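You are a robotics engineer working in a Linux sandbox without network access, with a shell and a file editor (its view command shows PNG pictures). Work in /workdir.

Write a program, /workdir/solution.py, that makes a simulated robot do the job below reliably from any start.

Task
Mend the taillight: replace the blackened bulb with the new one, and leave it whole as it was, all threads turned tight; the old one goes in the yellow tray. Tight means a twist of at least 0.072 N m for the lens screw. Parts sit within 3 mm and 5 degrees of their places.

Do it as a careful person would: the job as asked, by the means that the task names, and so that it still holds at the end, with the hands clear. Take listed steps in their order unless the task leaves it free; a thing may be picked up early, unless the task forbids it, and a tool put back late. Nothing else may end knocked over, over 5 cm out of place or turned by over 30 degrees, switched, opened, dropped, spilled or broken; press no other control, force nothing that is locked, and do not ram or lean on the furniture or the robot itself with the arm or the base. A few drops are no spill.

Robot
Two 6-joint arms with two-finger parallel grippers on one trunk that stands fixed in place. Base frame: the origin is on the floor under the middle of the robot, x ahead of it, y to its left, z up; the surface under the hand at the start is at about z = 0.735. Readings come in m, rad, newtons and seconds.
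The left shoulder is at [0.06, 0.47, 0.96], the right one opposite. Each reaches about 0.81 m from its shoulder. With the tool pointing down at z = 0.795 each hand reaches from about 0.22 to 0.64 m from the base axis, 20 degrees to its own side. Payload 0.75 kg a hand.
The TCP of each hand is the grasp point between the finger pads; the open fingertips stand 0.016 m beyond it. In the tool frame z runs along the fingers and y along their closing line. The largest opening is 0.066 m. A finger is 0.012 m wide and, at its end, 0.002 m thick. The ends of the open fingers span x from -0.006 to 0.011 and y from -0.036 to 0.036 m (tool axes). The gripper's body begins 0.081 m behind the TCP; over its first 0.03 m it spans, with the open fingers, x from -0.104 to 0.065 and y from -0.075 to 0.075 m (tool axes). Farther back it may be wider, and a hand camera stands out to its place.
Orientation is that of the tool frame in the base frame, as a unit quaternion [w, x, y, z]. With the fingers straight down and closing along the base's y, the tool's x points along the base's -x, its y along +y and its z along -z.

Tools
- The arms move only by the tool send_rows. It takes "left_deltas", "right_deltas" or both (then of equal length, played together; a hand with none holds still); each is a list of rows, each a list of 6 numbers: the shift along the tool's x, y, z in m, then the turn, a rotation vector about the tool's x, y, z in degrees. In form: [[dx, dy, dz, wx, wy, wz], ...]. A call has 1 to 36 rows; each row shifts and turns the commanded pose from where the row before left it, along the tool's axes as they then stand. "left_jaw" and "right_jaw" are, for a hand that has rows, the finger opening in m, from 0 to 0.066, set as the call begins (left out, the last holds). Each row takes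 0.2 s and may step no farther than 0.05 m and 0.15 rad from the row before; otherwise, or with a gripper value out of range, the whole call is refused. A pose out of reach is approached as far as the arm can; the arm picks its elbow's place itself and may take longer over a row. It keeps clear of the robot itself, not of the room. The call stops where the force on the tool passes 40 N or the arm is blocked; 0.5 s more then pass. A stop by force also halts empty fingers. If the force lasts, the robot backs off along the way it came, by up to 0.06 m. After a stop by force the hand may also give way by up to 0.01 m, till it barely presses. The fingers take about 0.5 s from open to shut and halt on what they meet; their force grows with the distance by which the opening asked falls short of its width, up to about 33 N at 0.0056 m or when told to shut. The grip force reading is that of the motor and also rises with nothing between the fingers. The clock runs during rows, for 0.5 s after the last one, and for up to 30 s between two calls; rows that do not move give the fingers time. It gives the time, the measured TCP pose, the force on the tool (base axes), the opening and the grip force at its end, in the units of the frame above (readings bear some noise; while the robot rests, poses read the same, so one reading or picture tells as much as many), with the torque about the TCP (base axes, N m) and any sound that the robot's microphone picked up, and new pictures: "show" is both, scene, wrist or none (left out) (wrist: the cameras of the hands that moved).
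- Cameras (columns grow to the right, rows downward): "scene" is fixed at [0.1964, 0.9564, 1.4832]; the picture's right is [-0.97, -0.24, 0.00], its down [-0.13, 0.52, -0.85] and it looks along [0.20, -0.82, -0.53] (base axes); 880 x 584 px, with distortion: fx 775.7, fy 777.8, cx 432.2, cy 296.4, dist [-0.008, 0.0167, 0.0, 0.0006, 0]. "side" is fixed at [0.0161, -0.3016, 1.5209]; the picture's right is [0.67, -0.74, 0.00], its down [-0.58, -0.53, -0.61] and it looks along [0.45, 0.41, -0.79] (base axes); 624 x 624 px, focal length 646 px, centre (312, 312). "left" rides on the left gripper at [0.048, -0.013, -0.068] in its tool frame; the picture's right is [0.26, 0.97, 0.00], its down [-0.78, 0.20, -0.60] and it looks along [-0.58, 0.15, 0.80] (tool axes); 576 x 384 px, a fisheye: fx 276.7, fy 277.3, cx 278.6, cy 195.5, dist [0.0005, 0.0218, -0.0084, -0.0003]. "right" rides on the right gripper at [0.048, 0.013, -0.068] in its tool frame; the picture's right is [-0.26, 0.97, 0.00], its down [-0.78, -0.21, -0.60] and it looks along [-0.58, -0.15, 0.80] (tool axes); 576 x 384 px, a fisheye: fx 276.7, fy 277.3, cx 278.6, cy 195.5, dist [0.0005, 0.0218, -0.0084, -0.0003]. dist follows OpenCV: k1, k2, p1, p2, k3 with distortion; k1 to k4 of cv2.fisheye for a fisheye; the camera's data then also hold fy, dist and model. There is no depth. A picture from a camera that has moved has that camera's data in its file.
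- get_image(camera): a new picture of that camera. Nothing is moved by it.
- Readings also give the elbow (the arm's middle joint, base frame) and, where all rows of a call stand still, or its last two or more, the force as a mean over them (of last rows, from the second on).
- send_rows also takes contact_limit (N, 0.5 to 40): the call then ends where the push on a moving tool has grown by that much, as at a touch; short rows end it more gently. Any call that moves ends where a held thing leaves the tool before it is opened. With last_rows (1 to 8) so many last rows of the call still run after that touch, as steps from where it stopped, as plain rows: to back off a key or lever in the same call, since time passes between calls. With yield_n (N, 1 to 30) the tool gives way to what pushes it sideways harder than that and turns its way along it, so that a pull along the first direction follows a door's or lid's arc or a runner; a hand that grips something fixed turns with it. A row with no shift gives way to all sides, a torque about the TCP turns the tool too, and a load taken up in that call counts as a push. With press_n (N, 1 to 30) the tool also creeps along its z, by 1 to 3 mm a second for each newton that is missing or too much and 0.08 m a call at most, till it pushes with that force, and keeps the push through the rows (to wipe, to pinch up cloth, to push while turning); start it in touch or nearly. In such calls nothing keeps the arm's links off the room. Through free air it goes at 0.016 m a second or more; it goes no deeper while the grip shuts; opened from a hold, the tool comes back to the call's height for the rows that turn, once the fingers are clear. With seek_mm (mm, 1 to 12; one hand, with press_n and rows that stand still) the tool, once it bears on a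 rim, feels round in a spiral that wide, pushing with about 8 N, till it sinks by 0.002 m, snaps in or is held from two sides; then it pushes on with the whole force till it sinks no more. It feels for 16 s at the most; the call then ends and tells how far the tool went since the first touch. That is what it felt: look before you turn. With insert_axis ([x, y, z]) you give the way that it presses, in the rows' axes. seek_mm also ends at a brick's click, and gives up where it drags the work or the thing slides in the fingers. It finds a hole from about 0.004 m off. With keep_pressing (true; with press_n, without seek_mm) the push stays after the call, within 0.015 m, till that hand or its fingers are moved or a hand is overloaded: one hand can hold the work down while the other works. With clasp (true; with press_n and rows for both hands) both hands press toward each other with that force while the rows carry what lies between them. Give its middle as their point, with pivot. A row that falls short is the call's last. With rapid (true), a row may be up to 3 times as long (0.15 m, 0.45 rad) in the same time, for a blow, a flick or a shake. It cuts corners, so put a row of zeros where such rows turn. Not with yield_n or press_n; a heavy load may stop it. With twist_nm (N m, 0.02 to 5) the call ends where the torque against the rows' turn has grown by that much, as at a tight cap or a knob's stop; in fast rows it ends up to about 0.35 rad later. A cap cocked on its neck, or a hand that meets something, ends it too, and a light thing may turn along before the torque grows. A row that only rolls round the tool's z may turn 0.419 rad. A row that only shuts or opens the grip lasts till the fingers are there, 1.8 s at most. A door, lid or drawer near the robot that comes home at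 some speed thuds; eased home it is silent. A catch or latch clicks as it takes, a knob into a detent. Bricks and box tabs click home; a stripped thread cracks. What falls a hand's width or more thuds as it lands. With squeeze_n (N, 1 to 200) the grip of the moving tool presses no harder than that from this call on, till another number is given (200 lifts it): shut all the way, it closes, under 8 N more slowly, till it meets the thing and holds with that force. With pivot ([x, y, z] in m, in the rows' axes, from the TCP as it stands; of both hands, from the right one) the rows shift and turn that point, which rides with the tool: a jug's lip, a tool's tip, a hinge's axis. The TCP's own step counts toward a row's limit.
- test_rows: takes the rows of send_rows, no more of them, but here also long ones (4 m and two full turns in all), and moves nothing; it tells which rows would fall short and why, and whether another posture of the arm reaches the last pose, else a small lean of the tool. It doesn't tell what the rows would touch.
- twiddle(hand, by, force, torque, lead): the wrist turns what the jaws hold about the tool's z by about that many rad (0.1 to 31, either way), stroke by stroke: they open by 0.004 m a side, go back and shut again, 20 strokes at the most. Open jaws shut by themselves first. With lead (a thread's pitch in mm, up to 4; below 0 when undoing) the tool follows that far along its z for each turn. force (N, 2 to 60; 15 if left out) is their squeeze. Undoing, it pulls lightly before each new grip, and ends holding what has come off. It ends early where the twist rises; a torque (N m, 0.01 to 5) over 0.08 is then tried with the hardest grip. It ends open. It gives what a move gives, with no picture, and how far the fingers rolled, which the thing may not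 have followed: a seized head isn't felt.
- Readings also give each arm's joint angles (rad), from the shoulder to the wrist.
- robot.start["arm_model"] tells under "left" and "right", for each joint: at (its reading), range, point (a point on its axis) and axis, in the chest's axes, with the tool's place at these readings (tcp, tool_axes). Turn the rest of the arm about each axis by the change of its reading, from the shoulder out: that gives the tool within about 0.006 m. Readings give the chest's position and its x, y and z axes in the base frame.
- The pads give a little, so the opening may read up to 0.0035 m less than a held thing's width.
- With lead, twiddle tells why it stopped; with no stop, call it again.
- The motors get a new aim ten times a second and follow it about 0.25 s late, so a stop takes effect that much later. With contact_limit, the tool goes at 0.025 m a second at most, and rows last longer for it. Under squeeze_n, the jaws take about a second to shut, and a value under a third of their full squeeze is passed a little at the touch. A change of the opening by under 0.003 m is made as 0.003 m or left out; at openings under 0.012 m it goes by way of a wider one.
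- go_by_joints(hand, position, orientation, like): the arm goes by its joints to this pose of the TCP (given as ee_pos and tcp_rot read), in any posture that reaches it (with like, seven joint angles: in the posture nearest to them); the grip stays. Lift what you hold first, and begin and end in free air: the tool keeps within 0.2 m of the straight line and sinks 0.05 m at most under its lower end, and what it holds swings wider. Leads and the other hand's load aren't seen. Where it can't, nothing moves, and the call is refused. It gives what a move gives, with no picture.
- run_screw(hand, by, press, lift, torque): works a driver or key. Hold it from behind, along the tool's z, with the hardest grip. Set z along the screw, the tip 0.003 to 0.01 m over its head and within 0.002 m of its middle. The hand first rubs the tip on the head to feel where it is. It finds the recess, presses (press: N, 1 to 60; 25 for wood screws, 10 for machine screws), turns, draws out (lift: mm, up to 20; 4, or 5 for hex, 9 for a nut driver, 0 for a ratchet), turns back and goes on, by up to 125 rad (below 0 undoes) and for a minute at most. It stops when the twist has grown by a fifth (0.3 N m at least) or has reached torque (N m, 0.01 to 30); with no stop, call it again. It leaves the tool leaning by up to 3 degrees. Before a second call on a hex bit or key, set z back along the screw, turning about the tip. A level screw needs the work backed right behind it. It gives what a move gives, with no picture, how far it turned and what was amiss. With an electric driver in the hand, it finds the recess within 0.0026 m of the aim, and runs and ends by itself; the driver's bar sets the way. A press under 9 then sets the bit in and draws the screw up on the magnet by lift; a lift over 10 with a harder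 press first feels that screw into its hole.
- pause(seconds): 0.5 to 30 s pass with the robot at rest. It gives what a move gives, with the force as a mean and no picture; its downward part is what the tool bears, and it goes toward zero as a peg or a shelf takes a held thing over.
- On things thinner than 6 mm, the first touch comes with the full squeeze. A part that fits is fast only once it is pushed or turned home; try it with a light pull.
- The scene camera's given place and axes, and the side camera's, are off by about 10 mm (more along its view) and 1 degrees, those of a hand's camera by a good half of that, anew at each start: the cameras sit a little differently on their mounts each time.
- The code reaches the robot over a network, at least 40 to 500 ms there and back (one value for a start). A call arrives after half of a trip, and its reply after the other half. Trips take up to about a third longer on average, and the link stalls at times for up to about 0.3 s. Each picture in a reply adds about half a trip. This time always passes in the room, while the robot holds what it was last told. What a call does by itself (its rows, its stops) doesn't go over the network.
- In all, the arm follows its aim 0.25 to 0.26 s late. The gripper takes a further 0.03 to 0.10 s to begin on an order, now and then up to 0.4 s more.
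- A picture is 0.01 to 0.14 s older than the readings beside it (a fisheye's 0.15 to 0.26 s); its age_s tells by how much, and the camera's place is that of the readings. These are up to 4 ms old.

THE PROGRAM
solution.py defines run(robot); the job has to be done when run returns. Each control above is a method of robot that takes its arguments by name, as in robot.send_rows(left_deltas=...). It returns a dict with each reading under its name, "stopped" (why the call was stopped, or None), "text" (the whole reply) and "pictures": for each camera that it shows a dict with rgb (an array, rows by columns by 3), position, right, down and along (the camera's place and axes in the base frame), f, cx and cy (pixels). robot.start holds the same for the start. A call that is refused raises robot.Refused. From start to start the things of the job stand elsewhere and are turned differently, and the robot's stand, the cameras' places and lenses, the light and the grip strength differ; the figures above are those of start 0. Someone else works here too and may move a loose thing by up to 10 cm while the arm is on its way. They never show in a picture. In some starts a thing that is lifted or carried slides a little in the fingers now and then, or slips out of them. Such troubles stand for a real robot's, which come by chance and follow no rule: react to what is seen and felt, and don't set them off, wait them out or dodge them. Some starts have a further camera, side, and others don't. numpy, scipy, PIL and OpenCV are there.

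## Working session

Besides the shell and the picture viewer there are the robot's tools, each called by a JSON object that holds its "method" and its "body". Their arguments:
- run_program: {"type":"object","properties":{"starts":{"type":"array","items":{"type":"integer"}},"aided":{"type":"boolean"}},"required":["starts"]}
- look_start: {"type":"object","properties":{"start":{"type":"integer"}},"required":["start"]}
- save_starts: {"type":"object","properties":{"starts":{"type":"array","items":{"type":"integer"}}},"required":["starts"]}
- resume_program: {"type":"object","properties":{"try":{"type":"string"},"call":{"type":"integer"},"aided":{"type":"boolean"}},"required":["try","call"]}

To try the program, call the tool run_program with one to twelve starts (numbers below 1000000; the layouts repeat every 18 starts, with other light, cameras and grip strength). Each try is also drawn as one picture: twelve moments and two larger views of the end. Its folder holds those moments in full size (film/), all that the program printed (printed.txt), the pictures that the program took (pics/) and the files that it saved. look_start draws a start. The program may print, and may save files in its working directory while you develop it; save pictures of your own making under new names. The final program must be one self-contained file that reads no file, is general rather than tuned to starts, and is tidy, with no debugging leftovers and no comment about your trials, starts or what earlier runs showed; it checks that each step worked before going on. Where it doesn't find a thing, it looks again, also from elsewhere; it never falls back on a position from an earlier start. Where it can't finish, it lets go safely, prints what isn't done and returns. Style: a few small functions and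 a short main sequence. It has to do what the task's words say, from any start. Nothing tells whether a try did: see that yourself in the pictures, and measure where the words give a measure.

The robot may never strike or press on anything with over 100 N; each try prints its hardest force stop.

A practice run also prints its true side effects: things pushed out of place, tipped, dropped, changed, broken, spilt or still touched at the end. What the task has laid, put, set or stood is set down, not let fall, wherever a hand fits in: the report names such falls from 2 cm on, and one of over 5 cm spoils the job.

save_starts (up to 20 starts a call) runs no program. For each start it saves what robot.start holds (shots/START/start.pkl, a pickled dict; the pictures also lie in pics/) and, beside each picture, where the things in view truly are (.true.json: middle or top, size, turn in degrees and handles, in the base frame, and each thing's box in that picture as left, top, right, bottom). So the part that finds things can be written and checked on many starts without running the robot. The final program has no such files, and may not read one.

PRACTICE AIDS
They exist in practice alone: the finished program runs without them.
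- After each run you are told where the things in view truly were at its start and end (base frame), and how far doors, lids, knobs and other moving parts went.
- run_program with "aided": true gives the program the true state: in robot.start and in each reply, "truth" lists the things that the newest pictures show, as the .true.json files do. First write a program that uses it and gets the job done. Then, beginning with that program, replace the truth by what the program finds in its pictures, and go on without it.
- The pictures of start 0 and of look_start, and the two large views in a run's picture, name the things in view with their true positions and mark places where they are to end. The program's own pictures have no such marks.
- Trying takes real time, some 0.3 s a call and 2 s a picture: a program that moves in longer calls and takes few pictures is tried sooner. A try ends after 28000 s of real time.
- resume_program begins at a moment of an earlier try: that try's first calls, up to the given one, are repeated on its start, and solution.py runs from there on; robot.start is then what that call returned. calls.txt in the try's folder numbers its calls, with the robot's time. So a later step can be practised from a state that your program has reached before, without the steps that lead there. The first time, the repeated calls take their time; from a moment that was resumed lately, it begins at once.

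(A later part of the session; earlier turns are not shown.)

```bash
cd /workdir/dev; sed -n '420,824p' steps.py
```

```text
    try:
        pass_over(left, body @ inv(held), OVER)
        held = held_lens(left, held)
        seated = body @ inv(held)
        left.reach(frame(0.016 * Z) @ seated, 0.0008, 0.0015, 6)
        left.reach(frame(0.007 * Z) @ seated, 0.001, 0.002, 3)
        log("over", (left.pose() - seated)[:3, 3] * 1e3)
        left.sway(left.loaded(4, left.joints(seated) + left.sag), 30)
        left.press(4)
        log("seated", (left.pose() - seated)[:3, 3] * 1e3)
        release(left)
    finally:
        bench.lens = level(left.pose() @ held, TOP)
    bench.lens = measure_lens(left, bench.lens)
    if abs(bench.lens[2, 3] + 0.001 - TOP) > 0.0022 or bench.lens[2, 2] < np.cos(0.06):
        raise Trouble("the lens does not sit on the body")
    bench.light = facing(level(bench.lens, TOP), bench.light)


# ---------------------------------------------------------------- the screws

HOLD = down([0.047, 0, -0.01], np.pi, 0.87)     # the right hand on the lens, while the left works at its other end
WOUND = -2.85                                   # the left wrist's angle at one end of a stroke
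LEAD = 0.0008                                   # a screw's advance in one turn
FREE = 0.005                                    # how far a screw has risen when its thread lets go
TIGHT = 0.072                                   # N m


def hold_lens(bench):
    """Press the taillight down by the right end of its lens. Gives about where the left screw's head is, and the
    left wrist's angles at which a stroke on it begins and ends."""
    left, right = bench.arms
    bench.light = level(measure_lens(alone(bench, right), bench.light), TOP)
    held = take_lens(right, across(bench.light), HOLD, 20)
    right.press(6)
    screw = level(right.pose() @ held, TOP) @ frame(SCREWS[0] * X)
    return screw[:3, 3], (WOUND, left.joints(screw @ down(TIP * Z))[5] - 0.8)


def upright(arm, point, wrist):
    """The tool pointing down at a point, with the wrist at this angle."""
    target = down(point, bearing(point - arm.shoulder))
    return target @ frame(turn=(wrist - arm.joints(target)[5]) * Z)


def find_head(arm, guess, wrists):
    """Hover over a screw and find its head from three sides. Gives it, and how far it stands above its seat."""
    point = np.r_[guess[:2], TOP + HEAD + 0.002]
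    arm.grip(0.04)
    hover(arm, upright(arm, point + 0.035 * Z, wrists[1]), 0.015)
    arm.reach(upright(arm, point + 0.035 * Z, wrists[1]), 0.003, 0.003)
    views = []
    for wrist in np.linspace(wrists[1], wrists[0], 3):
        arm.roll_to(wrist)
        views.append(arm.look())
    rays, contrasts = zip(*[disc(view, redness(view.rgb), point, 0.0043, 0.012) for view in views])
    head, miss = crossing(views, rays)
    log("head", (head - point + 0.002 * Z) * 1e3, miss * 1e3, np.array(contrasts), screw_truth(arm))
    if miss > 0.001 or min(contrasts) < 0.1:
        raise Trouble("a screw's head cannot be made out")
    return head, head[2] - TOP - HEAD


def strokes(arm, head, start, end, limits, rate=0.41, inward=0.0013):
    """Turn a screw with the fingertips, one stroke for each torque limit (or None). Yields whether the stroke met its
    limit, and ends early where the head gets out of the fingers."""
    target = upright(arm, np.r_[head[:2], TOP + TIP], start) @ frame(-inward * X)
    arm.roll_to(start, jaw=0.018)
    arm.reach(frame(0.004 * Z) @ target, 0.001, 0.002, 6)
    roll = np.outer(np.linspace(0, end - start, int(abs(end - start) / rate) + 2), np.eye(6)[5])
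    lifted, pressed, eased = (arm.loaded(force, arm.joints(target) + arm.sag) for force in (-3.5, 8, 2))
    with suppress(Trouble):
        arm.send([pressed] * 2)
        for limit in limits:
            arm.send([pressed] * 2 + [eased], 0, squeeze_n=200)
            if 0.005 < arm.gap() < 0.01:
                with suppress(Trouble):
                    arm.send([*(eased + roll[1:])], **({"twist_nm": limit} if limit else {}))
            log_stroke(arm, limit, rate, eased)
            if not 0.005 < arm.gap() < 0.01:
                return
            yield "torque" in str(arm.reading["stopped"])
            back = np.r_[lifted[:5], arm.aim[5]]
            arm.send([*arm.towards(back), back, back, *np.linspace(back, lifted, int(abs(back - lifted)[5] / 0.41) + 2)[1:],
                      pressed, pressed], 0.018)


def strokes_for(height, wrists):
    """How many whole strokes move a screw by this height."""
    return int(height / LEAD * 2 * np.pi / (wrists[1] - wrists[0]))


@retried
def undo_screw(bench):
    """Turn the left screw out of its post; it stays in the lens."""
    (left, right), (head, wrists), spent = bench.arms, hold_lens(bench), 0
    for _ in range(6):
        head, risen = find_head(left, head, wrists)
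        if spent >= 1 and risen > FREE / 2:
            lift_clear(left)
            return release(right)
        count = strokes_for(max(FREE + 0.0005 - max(risen, 0), LEAD / 2), wrists) + 1
        made = len(list(strokes(left, head, *wrists[::-1], [None] * count)))
        spent = 1 if made == count else spent + 0.5 * (risen > 0.6 * FREE)     # at the top it may turn no farther
        release(left)
    raise Trouble("a lens screw does not come loose")


@retried
def tighten_screw(bench):
    """Run the left screw in, then turn it slowly until it has three times withstood the twist that counts as tight."""
    (left, right), (head, wrists), withstood, low = bench.arms, hold_lens(bench), 0, 0
    for _ in range(10):
        head, risen = find_head(left, head, wrists)
        if risen > (0.002 if low else 0.001):
            any(strokes(left, head, *wrists, [None] * (strokes_for(min(risen, FREE), wrists) - 1) + [TIGHT] * 9))
        else:
            stops = filter(None, strokes(left, head, WOUND, WOUND + 1, [None, TIGHT] * 5, 0.1, 0.003))
            withstood += len(list(islice(stops, 3 - withstood)))
        release(left)
        low += risen < 0.002
        if withstood == 3 or low == 5:
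            if withstood < 3:
                print("A lens screw is home, but the fingers slip on it before its twist can be read.")
            lift_clear(left)
            return release(right)
    raise Trouble("a lens screw does not get tight")


# ---------------------------------------------------------------- the bulbs
# A bulb's frame has its origin in the middle of the glass and z towards the stub.

SEAT = down(-0.014 * Z)                         # a seated bulb, in the taillight's frame
PINCH = np.array([0.002, 0, 0.006])             # the middle of a held bulb's glass, in the tool frame
PULL = down(SEAT[:3, 3], 0, LEAN) @ frame(-PINCH)                            # the left hand on the old bulb
PIN = down([0.008, 0, -0.0382], np.pi, LEAN) @ frame([-0.0086, 0, -TIP])     # the right fingertips on the body beside it
ALOFT = 0.83                                    # height at which a held bulb clears all else


def socket_is_empty(arm, bench):
    """Measure the open taillight, and tell whether the socket's dark hole shows."""
    bench.light, views = measure_body(alone(bench, arm), bench.light)
    contrasts = [disc(view, brightness(view.rgb), apply(bench.light, MOUTH * Z), 0.006, 0.003)[1] for view in views]
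    log("socket", np.array(contrasts))
    return np.mean(contrasts) > 0.42


def approach(arm, target, opening):
    """Come to a pose from behind and above."""
    arm.grip(opening)
    hover(arm, target @ frame(-0.03 * Z), 0.05)
    arm.reach(frame(0.02 * Z) @ target @ frame(-0.01 * Z))
    arm.reach(target)


def pull_bulb(bench):
    """Pull the old bulb out with the left hand while the right one pins the body. Gives its pose in the tool frame."""
    left, right = bench.arms
    approach(right, across(measure_body(alone(bench, right), bench.light)[0]) @ PIN, 0.05)
    pinned = right.aim
    right.press(8)
    approach(left, across(bench.light) @ PULL, 0.034)
    take(left, 2 * GLASS, 200)
    rest, bulb, held = left.aim, bench.light @ SEAT, inv(left.pose()) @ bench.light @ SEAT
    for force in range(8, 37, 4):
        if right.read("ft_force")[2] < 28:
            right.go(right.loaded(force + 4, pinned), 0.04)
        left.go(left.loaded(-force, rest), 0.04)
        log("pull", force, (apply(left.pose(), held[:3, 3]) - bulb[:3, 3]) * 1e3, left.read("ft_force"), left.gap(), right.read("ft_force"))
        if apply(left.pose(), held[:3, 3])[2] > bulb[2, 3] + 0.016:
            left.rise(ALOFT - left.meant()[2, 3])
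            release(right)
            return held
    raise Trouble("the old bulb does not come out")


def find_tray(arm, guess):
    arm.grip(0.066)
    for view in vantages(arm, [guess, [0.4, 0.05], [0.35, 0.3], [0.4, -0.1]]):
        seen = see_tray(view)
        if seen is not None and seen[1]:
            return seen[0]
    raise Trouble("the tray is not to be seen")


def lies_in_tray(arm, tray):
    views = close_views(arm, tray, 0.11, rolls=(0, 1.5))
    contrasts = [disc(view, brightness(view.rgb), tray + GLASS * Z, GLASS, 0.045)[1] for view in views]
    log("in tray", np.array(contrasts))
    return max(contrasts) > 0.4


def laying(arm, held, point):
    """The least tilted pose of the tool in which the held bulb rests on a point."""
    for tilt in np.arange(0, 0.9, 0.1):
        tool = down(point, bearing(point - arm.shoulder), tilt)
        bulb = tool @ held
        tool = frame(point + max(GLASS, 0.005 - STUB * bulb[2, 2]) * Z - bulb[:3, 3]) @ tool
        if arm.margin(tool, frame(0.06 * Z) @ tool) > 0.1:
            return tool
    raise Trouble(f"the {arm.name} arm cannot reach {point.round(3)}")


def measure_bulb(arm, glass, shade):
    """The exact pose of a bulb that lies at about this place; or None."""
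    views = close_views(arm, glass, rolls=(-1.5, 0.3, 2.1))
    rays, contrasts = zip(*[disc(view, -shade(view.rgb), glass, GLASS, 0.012) for view in views])
    glass, miss = crossing(views, rays)
    stub, share = stub_direction(views, glass)
    log("bulb", glass, miss * 1e3, np.array(contrasts), stub, share)
    if miss < 0.002 and share > 0.5:
        return frame(glass) @ swing(Z, stub)


def find_bulb(arm, shade, points):
    """The pose of the new or the old bulb, looked for at these places."""
    arm.grip(0.066)
    for view in vantages(arm, points, 0.2):
        glass = see_glass(view, shade)
        with suppress(Trouble):
            bulb = None if glass is None else measure_bulb(arm, glass, shade)
            if bulb is not None:
                return bulb
    raise Trouble("the bulb is not to be seen")


def seating(arm, body, held):
    """The tool's pose in which the held bulb is in the socket."""
    tool = across(body) @ down(0 * Z, np.pi * (arm.side < 0), LEAN)
    tool = swing((tool @ held)[:3, 2], -Z) @ tool
    return frame((body @ SEAT - tool @ held)[:3, 3]) @ tool


def bulb_grasps(arm, bulb, leans):
    """The poses, best first, in which the arm can take a lying bulb with its stub leaning so far from the fingers."""
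    for veer, lean in product((0, 0.25, -0.25, 0.5, -0.5), leans):
        tilt = np.arccos(-bulb[2, 2]) - lean
        grasp = down(bulb[:3, 3], bearing(bulb[:, 2]) + veer, tilt) @ HALF @ frame(-PINCH)
        if abs(tilt) < 0.75 and arm.margin(grasp, frame(0.06 * Z) @ grasp) > 0.05:
            yield grasp


def take_bulb(arm, bulb, grasp):
    """Pinch a lying bulb by its glass. Gives its pose in the tool frame."""
    arm.grip(0.034)
    hover(arm, grasp, 0.06)
    arm.reach(frame(0.014 * Z) @ grasp, 0.001, 0.002, 5)
    arm.move(grasp)
    arm.press(3)
    log("down", (arm.pose() - grasp)[:3, 3] * 1e3)
    take(arm, 2 * GLASS, 200)
    held = inv(arm.pose()) @ bulb
    held[1, 3] = 0
    return held


def lay_in_tray(arm, held, tray):
    """Carry a held bulb to the tray, following it if it has been moved, and lay it in. Gives where the tray is."""
    for _ in range(3):
        pass_over(arm, laying(arm, held, tray), ALOFT)
        seen = see_tray(arm.look())
        log("tray", tray, seen)
        if seen is None or norm(seen[0] - tray) < (0.015 if seen[1] else 0.035):
            break
        tray = seen[0]
    set_down(arm, laying(arm, held, STRAY(tray)), 2)
    return tray


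@retried
def discard_bulb(bench):
    """Take the old bulb out, or up from where it has got to, and lay it in the tray."""
    left = alone(bench, bench.arms[0])
    tray = find_tray(left, [0.38, 0.17])
    if not socket_is_empty(left, bench):
        held = pull_bulb(bench)
    elif lies_in_tray(left, tray):
        return
    else:
        bulb = find_bulb(left, sootiness, [tray - 0.1 * X, bench.light[:, 3], *BENCH])
        held = take_bulb(left, bulb, first(bulb_grasps(left, bulb, (1.7, 1.4, 2.0, 1.1, 2.3)), "the old bulb is out of reach"))
    if not lies_in_tray(left, lay_in_tray(alone(bench, left), held, tray)):
        raise Trouble("the old bulb is not in the tray")


def aim_bulb(arm, bench, held):
    """Hover with a held bulb over the socket and look at both again. Gives the bulb's pose in the tool frame."""
    arm.reach(frame(0.032 * Z) @ seating(arm, bench.light, held), 0.003, 0.003)
    view = arm.look()
    body, share = fit([view], BODY, search(view, BODY, bench.light, 0.008, 0.035), 0.004, 0.002)
    log("refit", share, (body - bench.light)[:2, 3] * 1e3)
    if share > 0.45:
        bench.light = level(body, TOP)
    return inv(view.tool) @ held_bulb(view, view.tool @ held)


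def feel_in(arm, target):
    """Lower a held bulb on to the socket so that its stub finds the hole. Tells whether it has sunk in."""
    arm.reach(frame(0.011 * Z) @ target, 0.0007, 0.002, 6)
    arm.sway(arm.loaded(2, arm.joints(target) + arm.sag), 30)
    log("feel", (arm.pose() - target)[:3, 3] * 1e3, arm.read("ft_force"))
    return arm.pose()[2, 3] < target[2, 3] + 0.005


def push_home(arm, most):
    """Press down ever harder, until the bulb is heard to snap in or the force has passed so many newtons."""
    rest = arm.angles() + arm.sag
    for force in range(8, 40, 3):
        if "snap" in arm.heard or arm.read("ft_force")[2] > most:
            break
        arm.go(arm.loaded(force, rest), 0.04)
        log("push", force, arm.read("ft_force"), arm.pose()[:3, 3] * 1e3)
    release(arm)


@retried
def fit_bulb(bench):
    """Fetch the new bulb and push it into the socket."""
    right = bench.arms[1]
    if socket_is_empty(right, bench):
        bulb = find_bulb(right, whiteness, [[0.42, -0.18], [0.3, -0.25], [0.38, -0.14], [0.33, 0.05]])
        grasp = first((grasp for grasp in bulb_grasps(right, bulb, (0.9, 1.0, 0.75, 1.07))
                       if right.margin(seating(right, bench.light, inv(grasp) @ bulb)) > 0.05), "the new bulb is out of reach")
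        held = take_bulb(right, bulb, grasp)
        pass_over(right, seating(right, bench.light, held), ALOFT)
        for shift in (0, -0.002, 0.002, -0.004, 0.004):
            held = aim_bulb(right, bench, held)
            bulb_truth(right, "aimed", held, bench)
            inward = 0.001 * unit((right.shoulder - bench.light[:3, 3]) * [1, 1, 0])
            if feel_in(right, frame(inward + shift * bench.light[:3, 0]) @ seating(right, bench.light, held)):
                break
        else:
            pass_over(right, grasp, ALOFT)
            set_down(right, grasp, 2)
            raise Trouble("the new bulb does not go in")
        push_home(right, PINCH_PUSH())
        bulb_truth(right, "let go", held, bench)
        if socket_is_empty(right, bench):
            raise Trouble("the new bulb is not in the socket")


@retried
def press_bulb(bench):
    """Unless the new bulb has been heard to snap in, press on its top with the shut fingers."""
    if not any("snap" in arm.heard for arm in bench.arms):
        left = alone(bench, bench.arms[0])
        top = apply(measure_body(left, bench.light)[0] @ SEAT, -GLASS * Z)
        target = down(top, bearing(top - left.shoulder)) @ frame([-0.0037, 0, -TIP])
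        left.grip(0)
        hover(left, target, 0.04)
        left.reach(frame(0.006 * Z) @ target, 0.001)
        left.move(target)
        log("top", (left.pose() - target)[:3, 3] * 1e3)
        push_home(left, 33)
        if "snap" not in left.heard:
            raise Trouble("the new bulb does not snap in")


# ---------------------------------------------------------------- the job

def open_light(bench):
    """Undo the screws, each in its turn at the left end, until the lens comes off alone."""
    for turn in range(4):
        carry(bench, bench.spot @ HALF if turn % 2 else bench.spot)
        undo_screw(bench)
        if turn:
            bench.lens = bench.light
            if take_off_lens(bench):
                return
            bench.light = facing(level(bench.lens, TOP), bench.light)
    raise Trouble("the lens does not come off")


def tighten_screws(bench):
    """Tighten both screws, each in its turn at the left end."""
    tighten_screw(bench)
    carry(bench, facing(bench.spot, bench.light @ HALF))
    tighten_screw(bench)


def put_back(bench):
    carry(bench, bench.home)


JOB = [("find the taillight", get_ready),
       ("take the lens off", open_light),
       ("put the old bulb in the tray", discard_bulb),
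       ("put the new bulb in", fit_bulb),
       ("press it home", press_bulb),
       ("put the lens on", put_on_lens),
       ("tighten the screws", tighten_screws),
       ("set the taillight back in its place", put_back)]


def run(robot):
    bench = SimpleNamespace(arms=[Arm(robot, "left"), Arm(robot, "right")], home=None)
    for number, (_, step) in enumerate(JOB):
        try:
            step(bench)
        except Trouble as trouble:
            print(f"Stopped: {trouble}. Not done:", "; ".join(name for name, _ in JOB[number:]))
            break
    for arm in bench.arms:
        with suppress(Trouble):
            park(arm)
```

```bash
cd /workdir/dev; cat vision.py; cat dbg.py
```

```text
# ---------------------------------------------------------------- pictures

BRIGHTER, WARMER = np.array([0.6, 0.6, 0.6]), np.array([1.2, 0.3, -1.5])
SPOKES = np.array([[np.cos(a), np.sin(a)] for a in np.arange(24) * np.pi / 12])
PITCH = 0.0015
MAP = np.stack(np.meshgrid(np.arange(0.14, 0.6, PITCH), np.arange(-0.46, 0.46, PITCH), 0.0), -1)[:, :, 0]
FINGER_PARTS = [
    [[-0.0012, 0, TIP], [0.0086, 0, TIP], [0.0086, 0.0021, TIP], [0.018, 0.02, -0.028], [-0.022, 0.005, -0.044],
     [0.018, 0.004, -0.044]],
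    [[0.02, 0.003, -0.03], [0.02, 0.022, -0.024], [0.02, 0.036, -0.03], [0.02, 0.042, -0.05], [0.02, 0.06, -0.075],
     [-0.03, 0.0, -0.08], [-0.02, 0.003, -0.04]]]


class View:
    """A picture of a hand's fisheye camera with the pose that it was taken from."""

    def __init__(self, picture, arm):
        self.joints, self.tool, self.gap = arm.angles(), arm.pose(), arm.gap()
        self.camera = self.tool @ arm.mount
        self.focal, self.centre = np.array([picture["f"], picture["fy"]]), np.array([picture["cx"], picture["cy"]])
        self.lens = np.r_[picture["dist"][3::-1], 1]
        self.rgb = gaussian_filter(picture["rgb"].astype(float), (0.7, 0.7, 0))
        self.clear = self.without_fingers()

    def without_fingers(self):
        """Mask of what the fingers and the lens's dark corners leave free."""
        free = np.zeros(self.rgb.shape[:2], np.uint8)
        cv2.circle(free, self.centre.astype(int), 296, 1, -1)
        free[[0, -1]] = free[:, [0, -1]] = 0
        for side in (-1, 1):
            for part in FINGER_PARTS:
                corners = self.pixels(apply(self.tool, (np.array(part) + self.gap / 2 * Y) * [1, side, 1]))
                cv2.fillConvexPoly(free, cv2.convexHull(np.int32(corners)), 0)
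        return cv2.erode(free, np.ones((7, 7))).astype(float)

    def pixels(self, points, camera=None):
        local = apply(inv(self.camera if camera is None else camera), points)
        radius = norm(local[..., :2], axis=-1, keepdims=True) + 1e-12
        angle = np.arctan2(radius, local[..., 2:])
        return local[..., :2] / radius * angle * np.polyval(self.lens, angle ** 2) * self.focal + self.centre

    def rays(self, pixels):
        plane = (np.asarray(pixels) - self.centre) / self.focal
        angle = radius = norm(plane, axis=-1, keepdims=True)
        for _ in range(8):
            angle = radius / np.polyval(self.lens, angle ** 2)
        return np.concatenate([unit(plane) * np.sin(angle), np.cos(angle)], -1) @ self.camera[:3, :3].T

    def plan(self, image, height):
        """An image of this view as a map of the bench at a height; zero where it is out of sight."""
        pixels = self.pixels(MAP + height * Z).astype(np.float32)
        return cv2.remap((image.T * self.clear.T).T, pixels, None, cv2.INTER_LINEAR)

    def slopes(self, image=None):
        """The smoothed gradient, by row, column, channel and direction."""
        smooth = gaussian_filter(self.rgb if image is None else image, (1.5, 1.5, 0))
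        return np.stack([np.gradient(smooth, axis=1), np.gradient(smooth, axis=0)], -1)

    def outline(self, edges, camera=None):
        """Pixels and picture normals of edge samples."""
        ends = self.pixels(edges, camera)
        return ends[:, 0], unit(ends[:, 1] - ends[:, 0])[:, ::-1] * [-1, 1]

    def snap(self, pixels, normals, tones, reach):
        """The strongest edge of the right tone near each pixel along its normal, and a weight for it."""
        steps = np.arange(-reach - 1, reach + 1.01, 0.5)
        colours = sample(self.rgb, pixels[:, None] + normals[:, None] * steps[:, None])
        change = strength(colours[:, 2:] - colours[:, :-2], tones[:, None])
        best, rows = change[:, 1:-1].argmax(1) + 1, np.arange(len(pixels))
        before, peak, after = (change[rows, best + k] for k in (-1, 0, 1))
        offset = steps[best + 1] + 0.25 * np.clip((before - after) / np.minimum(before - 2 * peak + after, -1e-9), -1, 1)
        return pixels + normals * offset[:, None], np.clip(peak / 10, 0, 1) * (peak >= before) * (peak >= after)


def strength(change, tones):
    """How much of a change of colour goes the way of the tone; with no tone, any change counts."""
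    return np.where(tones.any(-1), (change * tones).sum(-1), norm(change, axis=-1))


def sample(image, pixels):
    """Interpolated values of a picture."""
    if image.ndim == 3:
        return np.stack([sample(image[..., c], pixels) for c in range(image.shape[2])], -1)
    return map_coordinates(image, [pixels[..., 1], pixels[..., 0]], order=1, mode="nearest")


def nearest(image, pixels):
    column, row = np.moveaxis(np.round(pixels).astype(int), -1, 0)
    return image[np.clip(row, 0, image.shape[0] - 1), np.clip(column, 0, image.shape[1] - 1)]


def edges_along(points, spacing):
    """Edge samples (a point and one just beyond it) along a line of points."""
    points = np.array(points, float)
    way = np.r_[0, np.cumsum(norm(np.diff(points, axis=0), axis=1))]
    at = np.arange(spacing / 2, way[-1] - 1e-4, spacing)[:, None] + [0, 1e-4]
    return np.stack([np.interp(at, way, column) for column in points.T], -1)


def rounded(half_x, half_y, radius, height=0.0, spacing=0.004):
    """Edge samples round a level rectangle with round corners."""
    points = [[x * (half_x - radius) + radius * np.cos(a), y * (half_y - radius) + radius * np.sin(a), height]
              for k, (x, y) in enumerate([(1, 1), (-1, 1), (-1, -1), (1, -1)])
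              for a in np.linspace(k, k + 1, 12) * np.pi / 2]
    return edges_along(points + points[:1], spacing)


def finger_edges(gap):
    """The outline of the two fingertips in the tool frame, with the dark side always on the same hand."""
    inner = [[-0.01, 0.0024, -0.0094], [-0.0021, 0.0002, 0.0134]]
    end = [[0.0, 0, TIP], [0.0076, 0, TIP]]
    outer = [[0.009, 0.0028, 0.0142], [0.012, 0.0087, -0.0002]]
    one = np.vstack([edges_along(line, 0.0013) for line in (inner, end, outer)]) + gap / 2 * Y
    return np.vstack([one * [1, -1, 1], one[:, ::-1]])


def fit_mount(mount, views):
    """Where the camera truly sits on the hand, from the fingertips in these views."""
    def moved(change):
        return frame(change[:3]) @ mount @ frame(turn=change[3:])

    def errors(change):
        return np.concatenate([weight * ((view.pixels(points, moved(change)) - seen) * normals).sum(1) / 0.3
                               for view, points, normals, seen, weight in matches] + [change / 0.007])

    span = np.arange(-18, 19) / 1000
    shifts, score = grid(span, span, span[::2]), 0
    for view in views[:4]:
        pixels, normals = view.outline(finger_edges(view.gap), mount)
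        slopes = view.slopes(np.log(view.rgb.max(2, keepdims=True) + 10))[:, :, 0]
        found = nearest(slopes, view.pixels(finger_edges(view.gap)[:, 0] - shifts[:, None], mount))
        score = score + np.clip((found * normals).sum(-1), -0.03, 0.1).sum(1)
    change = np.r_[shifts[np.argmax(score)], 0, 0, 0]
    for reach in (4, 3, 2, 2):
        matches = []
        for view in views:
            edges = finger_edges(view.gap)
            pixels, normals = view.outline(edges, moved(change))
            matches.append((view, edges[:, 0], normals, *view.snap(pixels, normals, BRIGHTER[None], reach)))
        change = least_squares(errors, change, loss="cauchy", x_scale=[1e-3] * 3 + [1e-2] * 3).x
    weights = np.concatenate([match[4] for match in matches])
    return moved(change), np.mean((np.abs(errors(change)[:-6]) < 2) & (weights > 0.3))


def search(view, shape, pose, width, turn):
    """The pose within a width and a turn of the given one at which a shape's edges show best."""
    slopes, best = view.slopes() * view.clear[..., None, None], (-1, pose)
    span = np.linspace(-width, width, 2 * int(min(width / 0.001, 16)) + 1)
    shifts = grid(span, span, [0])
    for rise, yaw in grid(np.linspace(-1, 1, 5) * min(width / 2, 0.015), np.arange(-turn, turn + 0.001, 0.035)):
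        trial = pose @ frame(rise * Z, yaw * Z)
        edges, tones = apply(trial, shape[0][::2]), shape[1][::2]
        found = nearest(slopes, view.pixels(edges[:, 0] + (shifts @ trial[:3, :3].T)[:, None]))
        score = np.clip(strength((found * view.outline(edges)[1][:, None]).sum(-1), tones), 0, 10).sum(1)
        if score.max() > best[0]:
            best = score.max(), trial @ frame(shifts[score.argmax()])
    return best[1]


def fit(views, shape, pose, tilt=0.02, rise=0.004):
    """Refine a thing's pose on its edges. Gives the pose and the share of the edges in sight that agree."""
    (edges, tones), change, spread = shape, np.zeros(6), np.array([0.02, 0.02, rise, tilt, tilt, 0.1]) / 3

    def errors(change):
        trial = pose @ frame(change[:3], change[3:])
        return np.concatenate([weight * ((view.pixels(apply(trial, points)) - seen) * normals).sum(1) / 0.4
                               for view, points, normals, seen, weight in matches] + [change / spread])

    for reach in (5, 3, 2, 2):
        trial, matches = pose @ frame(change[:3], change[3:]), []
        for view in views:
            pixels, normals = view.outline(apply(trial, edges))
            seen = nearest(view.clear, pixels) > 0
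            snapped = view.snap(pixels[seen], normals[seen], tones[seen], reach)
            matches.append((view, edges[seen, 0], normals[seen], *snapped))
        change = least_squares(errors, change, loss="soft_l1", x_scale=[1e-3] * 3 + [1e-2] * 3).x
    weights = np.concatenate([match[4] for match in matches])
    agreeing = np.sum((np.abs(errors(change)[:-6]) < 2) & (weights > 0.3))
    return pose @ frame(change[:3], change[3:]), agreeing / max(len(weights), 25)


def disc(view, image, point, radius, width):
    """The ray to the middle of a round spot that is darker in this image than its ground, and its contrast."""
    along = unit(point - view.camera[:3, 3])
    across = unit(np.cross(view.camera[:3, 1], along))
    plane, pitch = np.array([across, np.cross(along, across)]), radius / 16
    span = np.arange(-width, width, 2 * pitch)
    centres = grid(span, span)

    def at(places):
        return sample(image, view.pixels(point + places @ plane))

    steps = at(centres[:, None] + 1.25 * radius * SPOKES) - at(centres[:, None] + 0.75 * radius * SPOKES)
    contrast = np.sort(steps, axis=1)[:, :16].mean(1)
    circle = np.r_[centres[contrast.argmax()], radius]
    for _ in range(3):
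        radii = circle[2] + np.linspace(-0.3, 0.3, 25) * radius
        rise = np.clip(np.gradient(at(circle[:2] + SPOKES[:, None] * radii[:, None]), axis=1), 0, None) ** 3 + 1e-12
        rim = circle[:2] + SPOKES * ((rise * radii).sum(1) / rise.sum(1))[:, None]
        circle = least_squares(lambda c: (norm(rim - c[:2], axis=1) - c[2]) / pitch, circle, loss="soft_l1", x_scale=1e-3).x
    return unit(point + circle[:2] @ plane - view.camera[:3, 3]), contrast.max()


def crossing(views, rays):
    """The point nearest to the rays of these views, and by how much they miss it."""
    parts = [(np.eye(3) - np.outer(ray, ray), view.camera[:3, 3]) for view, ray in zip(views, rays)]
    point = np.linalg.solve(sum(p for p, _ in parts), sum(p @ origin for p, origin in parts))
    return point, max(norm(p @ (point - origin)) for p, origin in parts)


def brightness(rgb):
    return np.log(rgb.max(-1) + 8)


def redness(rgb):
    """High on the red lens, low on yellow and brass, about zero on all else."""
    return np.log(rgb + 8) @ [1, -2, 1]


def ring(plan, radius):
    """For each cell of a map, the values of twelve cells round it, sorted."""
    shifts = np.round(radius / PITCH * SPOKES[::2]).astype(int)
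    return np.sort([np.roll(plan, shift, (0, 1)) for shift in shifts], axis=0)


def ellipse(middle, half_x, half_y):
    angles = np.linspace(0, 2 * np.pi, 61)[:, None]
    return edges_along(middle + half_x * np.cos(angles) * X + half_y * np.sin(angles) * Y, min(0.004, 0.6 * half_y))


def shape_of(*parts):
    """Edge samples and their tones, from (edges, tone) pairs."""
    return np.vstack([edges for edges, _ in parts]), np.vstack([[tone] * len(edges) for edges, tone in parts])


# The taillight's frame has its origin in the middle of the seated lens's top, x along it and the tab on -y.
SCREWS = (-0.046, 0.046)
PLATE, TAB = rounded(0.071, 0.0335, 0.017, -0.0382), rounded(0.0346, 0.0467, 0.0068, -0.0474)
LENS = shape_of((rounded(0.0649, 0.0279, 0.0115), 0 * X))
BODY = shape_of((PLATE[(PLATE[:, 0, 1] > -0.032) | (np.abs(PLATE[:, 0, 0]) > 0.039)], WARMER),
                (TAB[TAB[:, 0, 1] < -0.036], WARMER), (ellipse(-0.0351 * Z, 0.035, 0.023), -BRIGHTER),
                *[(ellipse([x, 0, -0.0075], 0.0024, 0.0024), BRIGHTER) for x in SCREWS])
TABLE, BOARD, TOP = 0.735, 0.745, 0.795     # heights of the table, the board and the seated lens
HEAD, MOUTH = 0.0025, -0.035                # of a screw's head and of the socket's mouth over the lens


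def see_screws(view, near, within):
    """The rays to the two screw heads, as pale spots in the red the right way apart and near a point; or None."""
    image = redness(view.rgb)
    red = gaussian_filter(view.plan(image, TOP), 0.7)
    spot = ring(red, 0.008)[1] - np.maximum(red, 0)
    found = (spot > 0.1) & (spot == maximum_filter(spot, 9)) & (norm(MAP[..., :2] - near[:2], axis=-1) < within)
    points, scores = MAP[found] + TOP * Z, spot[found]
    pairs = np.minimum(scores, scores[:, None]) * (np.abs(norm(points - points[:, None], axis=-1) - 0.095) < 0.02)
    if not pairs.any():
        return None
    ends = sorted(points[list(np.unravel_index(pairs.argmax(), pairs.shape))], key=lambda point: -point[1])
    return np.array([disc(view, image, point, 0.0043, 0.004)[0] for point in ends])


def lens_between(view, rays):
    """The lens's pose from the rays to its screws; their spacing tells the height."""
    ends = rays / -rays[:, 2:]
    ends = view.camera[:3, 3] + ends * 0.092 / norm(ends[1] - ends[0])
    return frame(ends.mean(0) - HEAD * Z, bearing(ends[1] - ends[0]) * Z)


def largest(mask):
    labels = label(mask)[0]
    return mask & (labels == np.bincount(labels[mask], minlength=1).argmax())


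def bare_ground(views):
    """Maps of the bare board and the bare table: the largest warm and cool regions without an edge."""
    seen = edges = warmth = 0
    for view in views:
        colours = gaussian_filter(view.plan(np.log(view.rgb + 8), BOARD), (1, 1, 0))
        whole = minimum_filter(view.plan(view.clear, BOARD), 9) > 0.99
        change = norm(np.gradient(colours - 0.6 * colours.mean(2, keepdims=True), axis=(0, 1)), axis=(0, 3))
        seen, edges, warmth = seen + whole, edges + whole * (change > 0.042), warmth + whole * (colours @ (X - Z))
    things = label((seen == 0) | (edges > 0))[0]
    plain = binary_opening((things == 0) | (np.bincount(things.ravel())[things] < 120), iterations=2)
    return largest(plain & (warmth > 0)), largest(plain & (warmth < 0))


def see_bodies(view):
    """Rough poses that the open taillight may have, as a broad dark patch."""
    light = view.plan(brightness(view.rgb), BOARD + 0.012)
    dark = binary_fill_holes(binary_closing((light > 0.1) & (light < np.percentile(light[light > 0.1], 70) - 0.55), iterations=2))
    cores = label(distance_transform_edt(dark) * PITCH > 0.024)[0]
    for k in range(1, cores.max() + 1):
        middle, size, angle = cv2.minAreaRect(np.float32(MAP[cores == k][:, :2]))
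        if abs(max(size) - 0.095) < 0.025 and min(size) < 0.045:
            yield frame([*middle, TOP], np.radians(angle + 90 * (size[1] > size[0])) * Z)


def see_tray(view):
    """The middle of the tray's floor, and whether its whole rim is in view; or None."""
    yellow = largest(view.plan(redness(view.rgb), 0.772) < -0.5)
    if yellow.sum() * PITCH ** 2 > 0.003:
        middle, size, _ = cv2.minAreaRect(np.float32(MAP[yellow][:, :2]))
        return np.r_[middle, BOARD + 0.004], norm(np.sort(size) - [0.09, 0.11]) < 0.02


GLASS, STUB = 0.0115, 0.0275     # a bulb's radius, and how far its stub ends from the middle of the glass


def whiteness(rgb):
    """High on the new bulb's glass."""
    return np.log(rgb.min(-1) + 8)


def sootiness(rgb):
    """High on the old bulb's glass: dark, and less warm than wood."""
    return np.log(rgb + 8) @ [-0.75, 0, 0.5]


def see_glass(view, shade):
    """Where a bulb's glass lies: a spot of its shade with brass beside it; or None."""
    glass, brass = (gaussian_filter(view.plan(image, BOARD + GLASS), 1) for image in (shade(view.rgb), -redness(view.rgb)))
    seen = ring(view.plan(view.clear, BOARD + GLASS), 0.021)[0] > 0.9
    spot = np.minimum(glass, ring(glass, 0.005)[0]) - ring(glass, 0.019)[-3]
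    spot *= (ring(brass, 0.016)[-1] > 0.3) & (ring(brass, 0.04)[-2] < 0.3) & (brass < 0.15) & seen
    log("glass", spot.max())
    return MAP[np.unravel_index(spot.argmax(), spot.shape)] + (BOARD + GLASS) * Z if spot.max() > 0.12 else None


def stub_direction(views, glass):
    """The way from the middle of a bulb's glass to its stub, and the share of the stub that shows as brass."""
    directions = np.array([[np.cos(a) * np.cos(b), np.sin(a) * np.cos(b), np.sin(b)]
                           for a, b in grid(np.arange(0, 6.28, 0.15), np.arange(-1.5, 1.51, 0.15))])
    for _ in range(2):
        score = area = 0
        for view in views:
            eye = view.camera[:3, 3]
            pixels = grid(np.arange(0, 576, 2), np.arange(0, 384, 2))
            off = norm(np.cross(view.rays(pixels), glass - eye), axis=1)
            pixels = pixels[(off > GLASS) & (off < 0.032) & (nearest(view.clear, pixels) > 0)]
            rays, brass = view.rays(pixels), np.clip(-nearest(redness(view.rgb), pixels) / 0.15 - 1.3, 0, 1)
            cover = 0
            for along, radius in ((0.0145, 0.0072), (0.019, 0.0058), (0.0228, 0.0055)):
                centres = glass + along * directions - eye
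                gaps = np.sqrt(np.maximum((centres ** 2).sum(1)[:, None] - (centres @ rays.T) ** 2, 0))
                cover = np.maximum(cover, np.clip((radius - gaps) / 0.001 + 0.5, 0, 1))
            score, area = score + cover @ (2 * brass - 1), area + cover.sum(1)
        best, share = directions[score.argmax()], (score / np.maximum(area, 30))[score.argmax()] / 2 + 0.5
        directions = unit(best + grid(*[np.linspace(-0.15, 0.15, 11)] * 3))
    return best, share


def held_bulb(view, bulb):
    """The pose of a held bulb, slid along its axis and leant sideways to where its brass shows."""
    bulb = bulb @ frame(turn=bearing(apply(inv(bulb), view.camera[:3, 3])) * Z)
    plane = grid([0], np.arange(-0.01, 0.0101, 0.0005), np.arange(0.011, 0.0321, 0.001))
    radius = np.interp(plane[:, 2], [0.0135, 0.0145, 0.0205, 0.0215, 0.028, 0.03], [-0.001, 0.0072, 0.0072, 0.005, 0.005, -0.001])
    inside, brass = np.clip((radius - np.abs(plane[:, 1])) / 0.0005, -1, 1), np.clip(-redness(view.rgb) / 0.1 - 2, -1, 1)
    poses = [bulb @ frame(slide * Z, lean * X) for slide, lean in grid(np.arange(-0.008, 0.0081, 0.0005), np.arange(-0.4, 0.401, 0.01))]
    scores = [np.mean(inside * sample(brass, view.pixels(apply(pose, plane)))) for pose in poses]
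    log("held", max(scores), (inv(bulb) @ poses[np.argmax(scores)])[2, 3] * 1e3, np.degrees(rotvec(inv(bulb) @ poses[np.argmax(scores)])[0]))
    if max(scores) < 0.45:
        raise Trouble("the bulb has slipped in the fingers")
    return poses[np.argmax(scores)]


import pickle, sys
np.set_printoptions(precision=4,suppress=True,linewidth=200)
LOG=[]; _look=Arm.look; STATES={}; B=[]; CALLS=[0]
def look(self):
    v=_look(self); p=dict(self.reading['pictures'][self.name]); p['rgb']=cv2.imencode('.png',p['rgb'])[1]
    f=sys._getframe(1); tags=[]
    while f: tags.append(f.f_code.co_name); f=f.f_back
    LOG.append(dict(h=self.name,p=p,q=v.joints,tool=v.tool,mount=self.mount,offsets=self.offsets.copy(),truth=self.reading.get('truth'),t=self.reading['clock'],gap=v.gap,tag=tags[:7],light=getattr(B[0],'light',None))); return v
Arm.look=look
def log(*a): print(*[np.round(x,4) if isinstance(x,(float,np.floating)) else x for x in a])
def state(): return dict(arms={x.name:{k:(v.copy() if hasattr(v,'copy') else v) for k,v in x.__dict__.items() if k not in('robot','reading')} for x in B[0].arms},bench={k:v for k,v in B[0].__dict__.items() if k!='arms'})
def _rec(f):
    def g(self,*a,**k):
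        try: return f(self,*a,**k)
        finally: STATES[self.reading['clock']]=state()
    return g
Arm.send=_rec(Arm.send); Arm.travel=_rec(Arm.travel)
def save(): pickle.dump(dict(log=LOG,states=STATES,**state()),open('log.pkl','wb'))
def begin(robot,run=None):
    bench=SimpleNamespace(arms=[Arm(robot,'left'),Arm(robot,'right')],home=None)
    if run:
        S=pickle.load(open(f'/workdir/runs/{run}/log.pkl','rb'))['states']; t=robot.start['clock']; k=min(S,key=lambda k:abs(k-t)); print('resumed',t,k)
        for a in bench.arms: a.__dict__.update(S[k]['arms'][a.name])
        bench.__dict__.update(S[k]['bench'])
    return bench
def things(a,*names):
    d={}
    if 'truth' not in a.reading: return ''
    for c in(a.name,):
        for t in a.robot.get_image(camera=c).get('truth') or []:
            if 'centre' in t and any(n in t['name'] for n in names): d[t['name'],tuple(t['centre'])]=(t['name'][:12],t['centre'],t.get('yaw'),t.get('tilt'))
    return list(d.values())
def st(a,tag=''):
    print(tag,a.name[0],'t',a.reading['clock'],a.pose()[:3,3],'F',a.read('ft_force'),'gap',a.read('finger_gap'),[l for l in a.reading['text'].split('\n') if not l.startswith(('left','right','chest','clock'))] or '')
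VERBOSE=False
def truth(a): return (a.robot.get_image(camera=a.name).get('truth') or []) if 'truth' in a.robot.start else []
def screw_truth(a,t=None):
    t=t or a.reading.get('truth') or []; p=a.pose()[:2,3]
    s=[x for x in t if x['name']=='lens screw' and norm(np.array(x['centre'][:2])-p)<0.05]; l=[x for x in t if 'red tail' in x['name']]
    return (s[0]['centre'][2],int((s[0]['yaw']-l[0]['yaw']+180)%360-180)) if s and l else ''
def log_stroke(a,limit,rate,eased):
    print(('!' if not 0.005<a.gap()<0.01 else ('S%.0f:'%np.degrees(a.aim[5]-eased[5]) if 'torque' in a.reading['stopped'] else 'F') if a.reading['stopped'] else 't' if limit else '.')+('<%d,%d>'%(a.read('moment')[2]*1e3,(a.aim[5]-a.angles()[5])*1e4) if limit or rate<0.2 else '')+(str(screw_truth(a,truth(a))[1:]).strip('(,)')+' ' if rate<0.2 else ''),end='')
def bulb_truth(a,tag,held,bench):
    t={x['name']:x for x in truth(a)}; b,o=t.get('new bulb'),t.get('taillight body'); e=(a.pose()@held-bench.light@SEAT)[:3,3]
    print(' ',tag,a.reading['clock'],'est',(e*1e3).round(1),'F',a.read('ft_force'),a.gap(),b and (b['centre'],b['yaw'],b['tilt']),o and (o['centre'],o['yaw']))
def side_look(left,bench):
    for heading in(-0.45,-0.7):
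        try: left.travel(down(apply(bench.light,-0.02*Z),heading,0.85)@frame([0.015,0,-0.1])); left.look(); return
        except Trouble as e: print(e)
_call=Arm.call
def call(self,*a,**k):
    try: return _call(self,*a,**k)
    finally:
        for l in self.reading['text'].split('\n'):
            if any(w in l.lower() for w in('sound','heard','click','crack','thud','microph')): print('[',self.reading['clock'],l[:90],']')
Arm.call=call

def lift_truth(bench,*tag):
    L,R=bench.arms; t=truth(R)+truth(L); o=sorted({(x['name'][-4:],*[round(c*1e3) for c in x['centre']],x['tilt']) for x in t if any(n in x['name'] for n in('lens','body'))})
    print(' ',*tag,'FL',L.read('ft_force'),'FR',R.read('ft_force'),'zR %.1f'%(R.pose()[2,3]*1e3),R.gap(),o)
def experiment(bench,held): pass
def PINCH_PUSH(): return 27

_SN=SimpleNamespace
def SimpleNamespace(**k): b=_SN(**k); B.append(b); return b
_run=run
def run(robot):
    try: _run(robot)
    finally: save()
def STRAY(t): return t
```

```bash
cd /workdir; cat dev/t16.py; ls runs | tail -12; for d in runs/057_*; do echo "#### $d"; ls $d; grep -v '^\(lens\|pre\|take\|calibrate\|set\|==\|align\|spot\)' $d/printed.txt | cut -c1-900; done
```

```text
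SQ=[200]; ANG=[0]; _send=Arm.send
def send(self,path,jaw=None,**o):
    if self.name=='left' and jaw==0 and 'squeeze_n' in o: o['squeeze_n']=SQ[0]; path=[path[0]]*(5 if SQ[0]<200 else 0)+list(path)
    return _send(self,path,jaw,**o)
Arm.send=send
def log_stroke(a,limit,rate,eased):
    t=screw_truth(a,truth(a))
    if t: ANG[0]+=(t[1]-ANG[0]+180)%360-180
    print('%s%d<%d,%d>'%('!' if not 0.005<a.gap()<0.01 else 'S' if a.reading['stopped'] else '',ANG[0],a.read('moment')[2]*1e3,(a.aim[5]-a.angles()[5])*1e4),end=' ')
def probe(bench):
    (left,right),(head,wrists)=bench.arms,hold_lens(bench); H=[head]
    def series(tag,sign,size,plan,ecc=0.002):
        # plan: generator of squeezes, may look at ANG
        print('\n#',tag,end=' '); gen=None; n=0; last=None
        for sq in plan:
            if gen is None:
                H[0],_=find_head(left,H[0],wrists); gen=strokes(left,H[0],*((WOUND,WOUND+size) if sign>0 else (WOUND+size,WOUND)),[None]*12,0.15,ecc)
            if sq!=last: print('[%d]'%sq,end=''); last=sq
            SQ[0]=sq
            if next(gen,None) is None: gen=None; SQ[0]=200; release(left)
        SQ[0]=200; release(left)
    def breakaway():
        for sq in (5,8,11,14,18,23,28,200):
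            a=ANG[0]; yield sq
            if ANG[0]-a>14: return
    def back_to(angle):
        for _ in range(8):
            if ANG[0]>=angle: return
            yield 200
    def run_in():
        for sq in (5,8,11,14,18,23,200):
            for _ in range(6):
                a=ANG[0]; yield sq
                if a-ANG[0]<25: break
    series('breakaway',-1,0.35,breakaway())
    series('back',-1,1.5,back_to(150))
    series('run in',1,1.0,run_in())
    series('force',1,1.0,[200]*10,0.003)
    series('force',1,2.0,[200]*6,0.0013)
    series('force',1,1.0,[200]*6,0.003)
    series('breakaway',-1,0.35,breakaway())
    series('back',-1,1.5,back_to(100))
    series('run in',1,1.0,run_in())
    lift_clear(left); release(right)
_log=log
def log(*a):
    if a[0] in('head',): print('h',np.round(a[1],1),end=' ')
JOB=[('a',get_ready),('b',lambda b:carry(b,b.spot)),('c',probe)]
054_start114
055_start116
055_start117
055_start119
055_start120
056_start116
056_start117
056_start119
056_start120
057_start116
057_start119
057_start120
#### runs/057_start116
calls.txt
film
film.png
log.pkl
pics
printed.txt
solution.py

# breakaway h [ 0.1 -1.6  0.8] [5]2<-30,-102> [8]3<-10,-82> [11]5<-60,-142> [14]25<0,-12> 
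# back h [ 0.5 -0.4  0.6] [200]111<-20,-96> 196<20,-76> 
# run in h [-0.  -0.3  0.7] [5]!197<-50,-102> h [1.5 0.1 1.3] [8]143<40,19> !143<-20,0> h [-0.1  0.   0.5] [11]90<-10,55> 33<-20,15> !33<10,-54> h [ 0.   0.7 -0.4] [14]0<90,90> -8<120,60> [18]-8<40,20> [23]-9<80,60> [200]-22<120,70> 
# force h [-0.7  0.1 -0.2] [200]-24<90,159> -25<60,89> -26<110,109> -28<60,79> -29<110,109> -30<110,39> -31<70,19> -31<80,89> -33<130,109> -33<130,59> 
# force h [-0.4  0.6  0.1] [200]-35<70,76> !-36<-10,0> h [-1.2  1.4 -0.1] -37<50,78> -39<50,78> -41<130,128> -42<110,128> 
# force h [-1.4  1.1 -0. ] [200]-44<130,159> -45<90,179> -46<130,129> -46<110,159> -47<110,129> -47<120,159> 
# breakaway h [-0.9  0.8 -0.4] [5]-47<-10,-72> [8]-47<-30,-142> [11]-47<20,-92> [14]-47<-70,-142> [18]-47<-50,-142> [23]-46<-110,-162> [28]-45<-70,-142> [200]-44<-100,-182> 
# back h [ 1.  -0.1 -0.2] [200]-41<-110,-164> -39<-120,-184> -35<-140,-214> -32<-110,-204> 30<-50,-94> 115<-80,-184> 
# run in h [ 1.  -0.7 -0.3] [5]!115<-20,22> h [-0.1 -0.   0.7] [8]59<40,124> 11<10,94> 12<70,74> [11]-1<70,4> [14]-12<70,124> [18]-12<70,74> [23]-13<70,74> [200]-24<90,74> 
#### runs/057_start119
calls.txt
film
film.png
log.pkl
pics
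printed.txt
solution.py

# breakaway h [1.1 0.8 0.6] [5]11<-80,-116> [8]12<-30,-96> [11]31<-40,-96> 
# back h [-0.6 -0.3 -0.2] [200]116<-30,-133> 202<-70,-133> 
# run in h [ 1.1  0.1 -0.5] [5]!202<-40,-9> h [-0.3 -0.4  0.4] [8]!202<-70,-45> h [0.5 0.2 0.4] [11]146<50,72> 98<30,102> !97<-70,-47> h [-0.8  0.   0.8] [14]41<30,31> 10<50,31> 1<80,131> [18]-4<60,121> [23]-5<60,61> [200]-17<60,51> 
# force h [-1.  -0.5  0.4] [200]-21<110,139> -22<100,119> -23<70,109> -24<140,139> -25<80,69> -26<90,119> -27<60,69> -28<70,49> -28<100,49> -29<80,109> 
# force h [ 0.6 -0.3 -0.5] [200]-31<80,135> -112<90,135> -120<120,105> -130<60,105> !-132<-20,0> h [ 1.8 -1.8 -0.2] -139<40,81> 
# force h [-1.6  1.5 -1. ] [200]-141<50,106> -144<70,56> -147<40,126> -151<20,56> -155<110,106> -159<100,126> 
# breakaway h [-0.6  1.1 -1.1] [5]-157<-70,-109> [8]!-157<0,-59> h [ 0.9 -0.6 -0.6] [11]-155<-40,-84> [14]-153<-40,-44> [18]-151<-30,-64> [23]-149<-20,-84> [28]-146<-70,-94> [200]-128<-110,-164> 
# back h [ 0.5 -0.5  0.3] [200]-117<-50,-124> -80<-70,-154> 2<-110,-104> 87<-60,-124> 172<-20,-124> 
# run in h [1.7 0.7 0.3] [5]114<-20,8> 69<50,78> !69<-40,-61> h [-1.   0.3  0.5] [8]!69<-10,-52> h [ 0.3 -0.2  0.3] [11]14<110,107> -2<60,127> [14]-3<80,127> [18]-3<20,17> [23]-4<80,127> [200]-14<90,87> 
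#### runs/057_start120
calls.txt
film
film.png
log.pkl
pics
printed.txt
solution.py

# breakaway h [-0.7  0.4 -0. ] [5]14<-60,-115> [8]!14<50,34> h [ 0.8 -0.1 -0.4] [11]32<-50,-41> 
# back h [-0.3  0.4 -1.3] [200]119<-50,-103> 205<-10,-53> 
# run in h [ 0.6 -0.8 -1.4] [5]!205<-30,-58> h [ 0.2 -0.4 -0.9] [8]153<30,81> 96<20,61> 40<80,101> 7<20,51> 6<-10,-8> [11]-5<40,61> [14]-5<40,-38> [18]-6<20,11> [23]-9<50,-8> [200]-20<100,101> 
# force h [-1.1  0.6 -1.7] [200]-21<140,137> -23<140,197> -24<110,67> -24<90,87> -26<140,107> -26<90,87> -27<60,107> -28<80,67> -29<90,57> -30<80,57> 
# force h [-2.3  0.6 -1.8] [200]-31<130,186> -32<60,86> -34<40,66> -35<50,86> -36<50,46> -38<100,26> 
# force h [-2.3  1.5 -1.5] [200]-38<140,137> -39<130,107> -39<150,107> -40<100,137> -41<120,107> -41<130,87> 
# breakaway h [-0.4 -0.7 -1.3] [5]-41<-30,-112> [8]!-41<-30,-12> h [ 0.5 -0.3 -1. ] [11]-41<-50,-145> [14]-40<-70,-185> [18]-40<-10,-115> [23]-39<-60,-115> [28]-39<-80,-185> [200]-37<-110,-135> 
# back h [ 1.  -0.2 -1. ] [200]-35<-80,-138> -32<-60,-138> -30<-90,-208> 26<20,-108> 111<-40,-138> 
# run in h [-0.1 -0.1 -0.2] [5]61<30,31> 11<40,121> 10<30,31> [8]10<110,81> [11]9<90,51> [14]-2<80,81> [18]-4<70,31> [23]-6<90,31> [200]-18<120,51> 
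```

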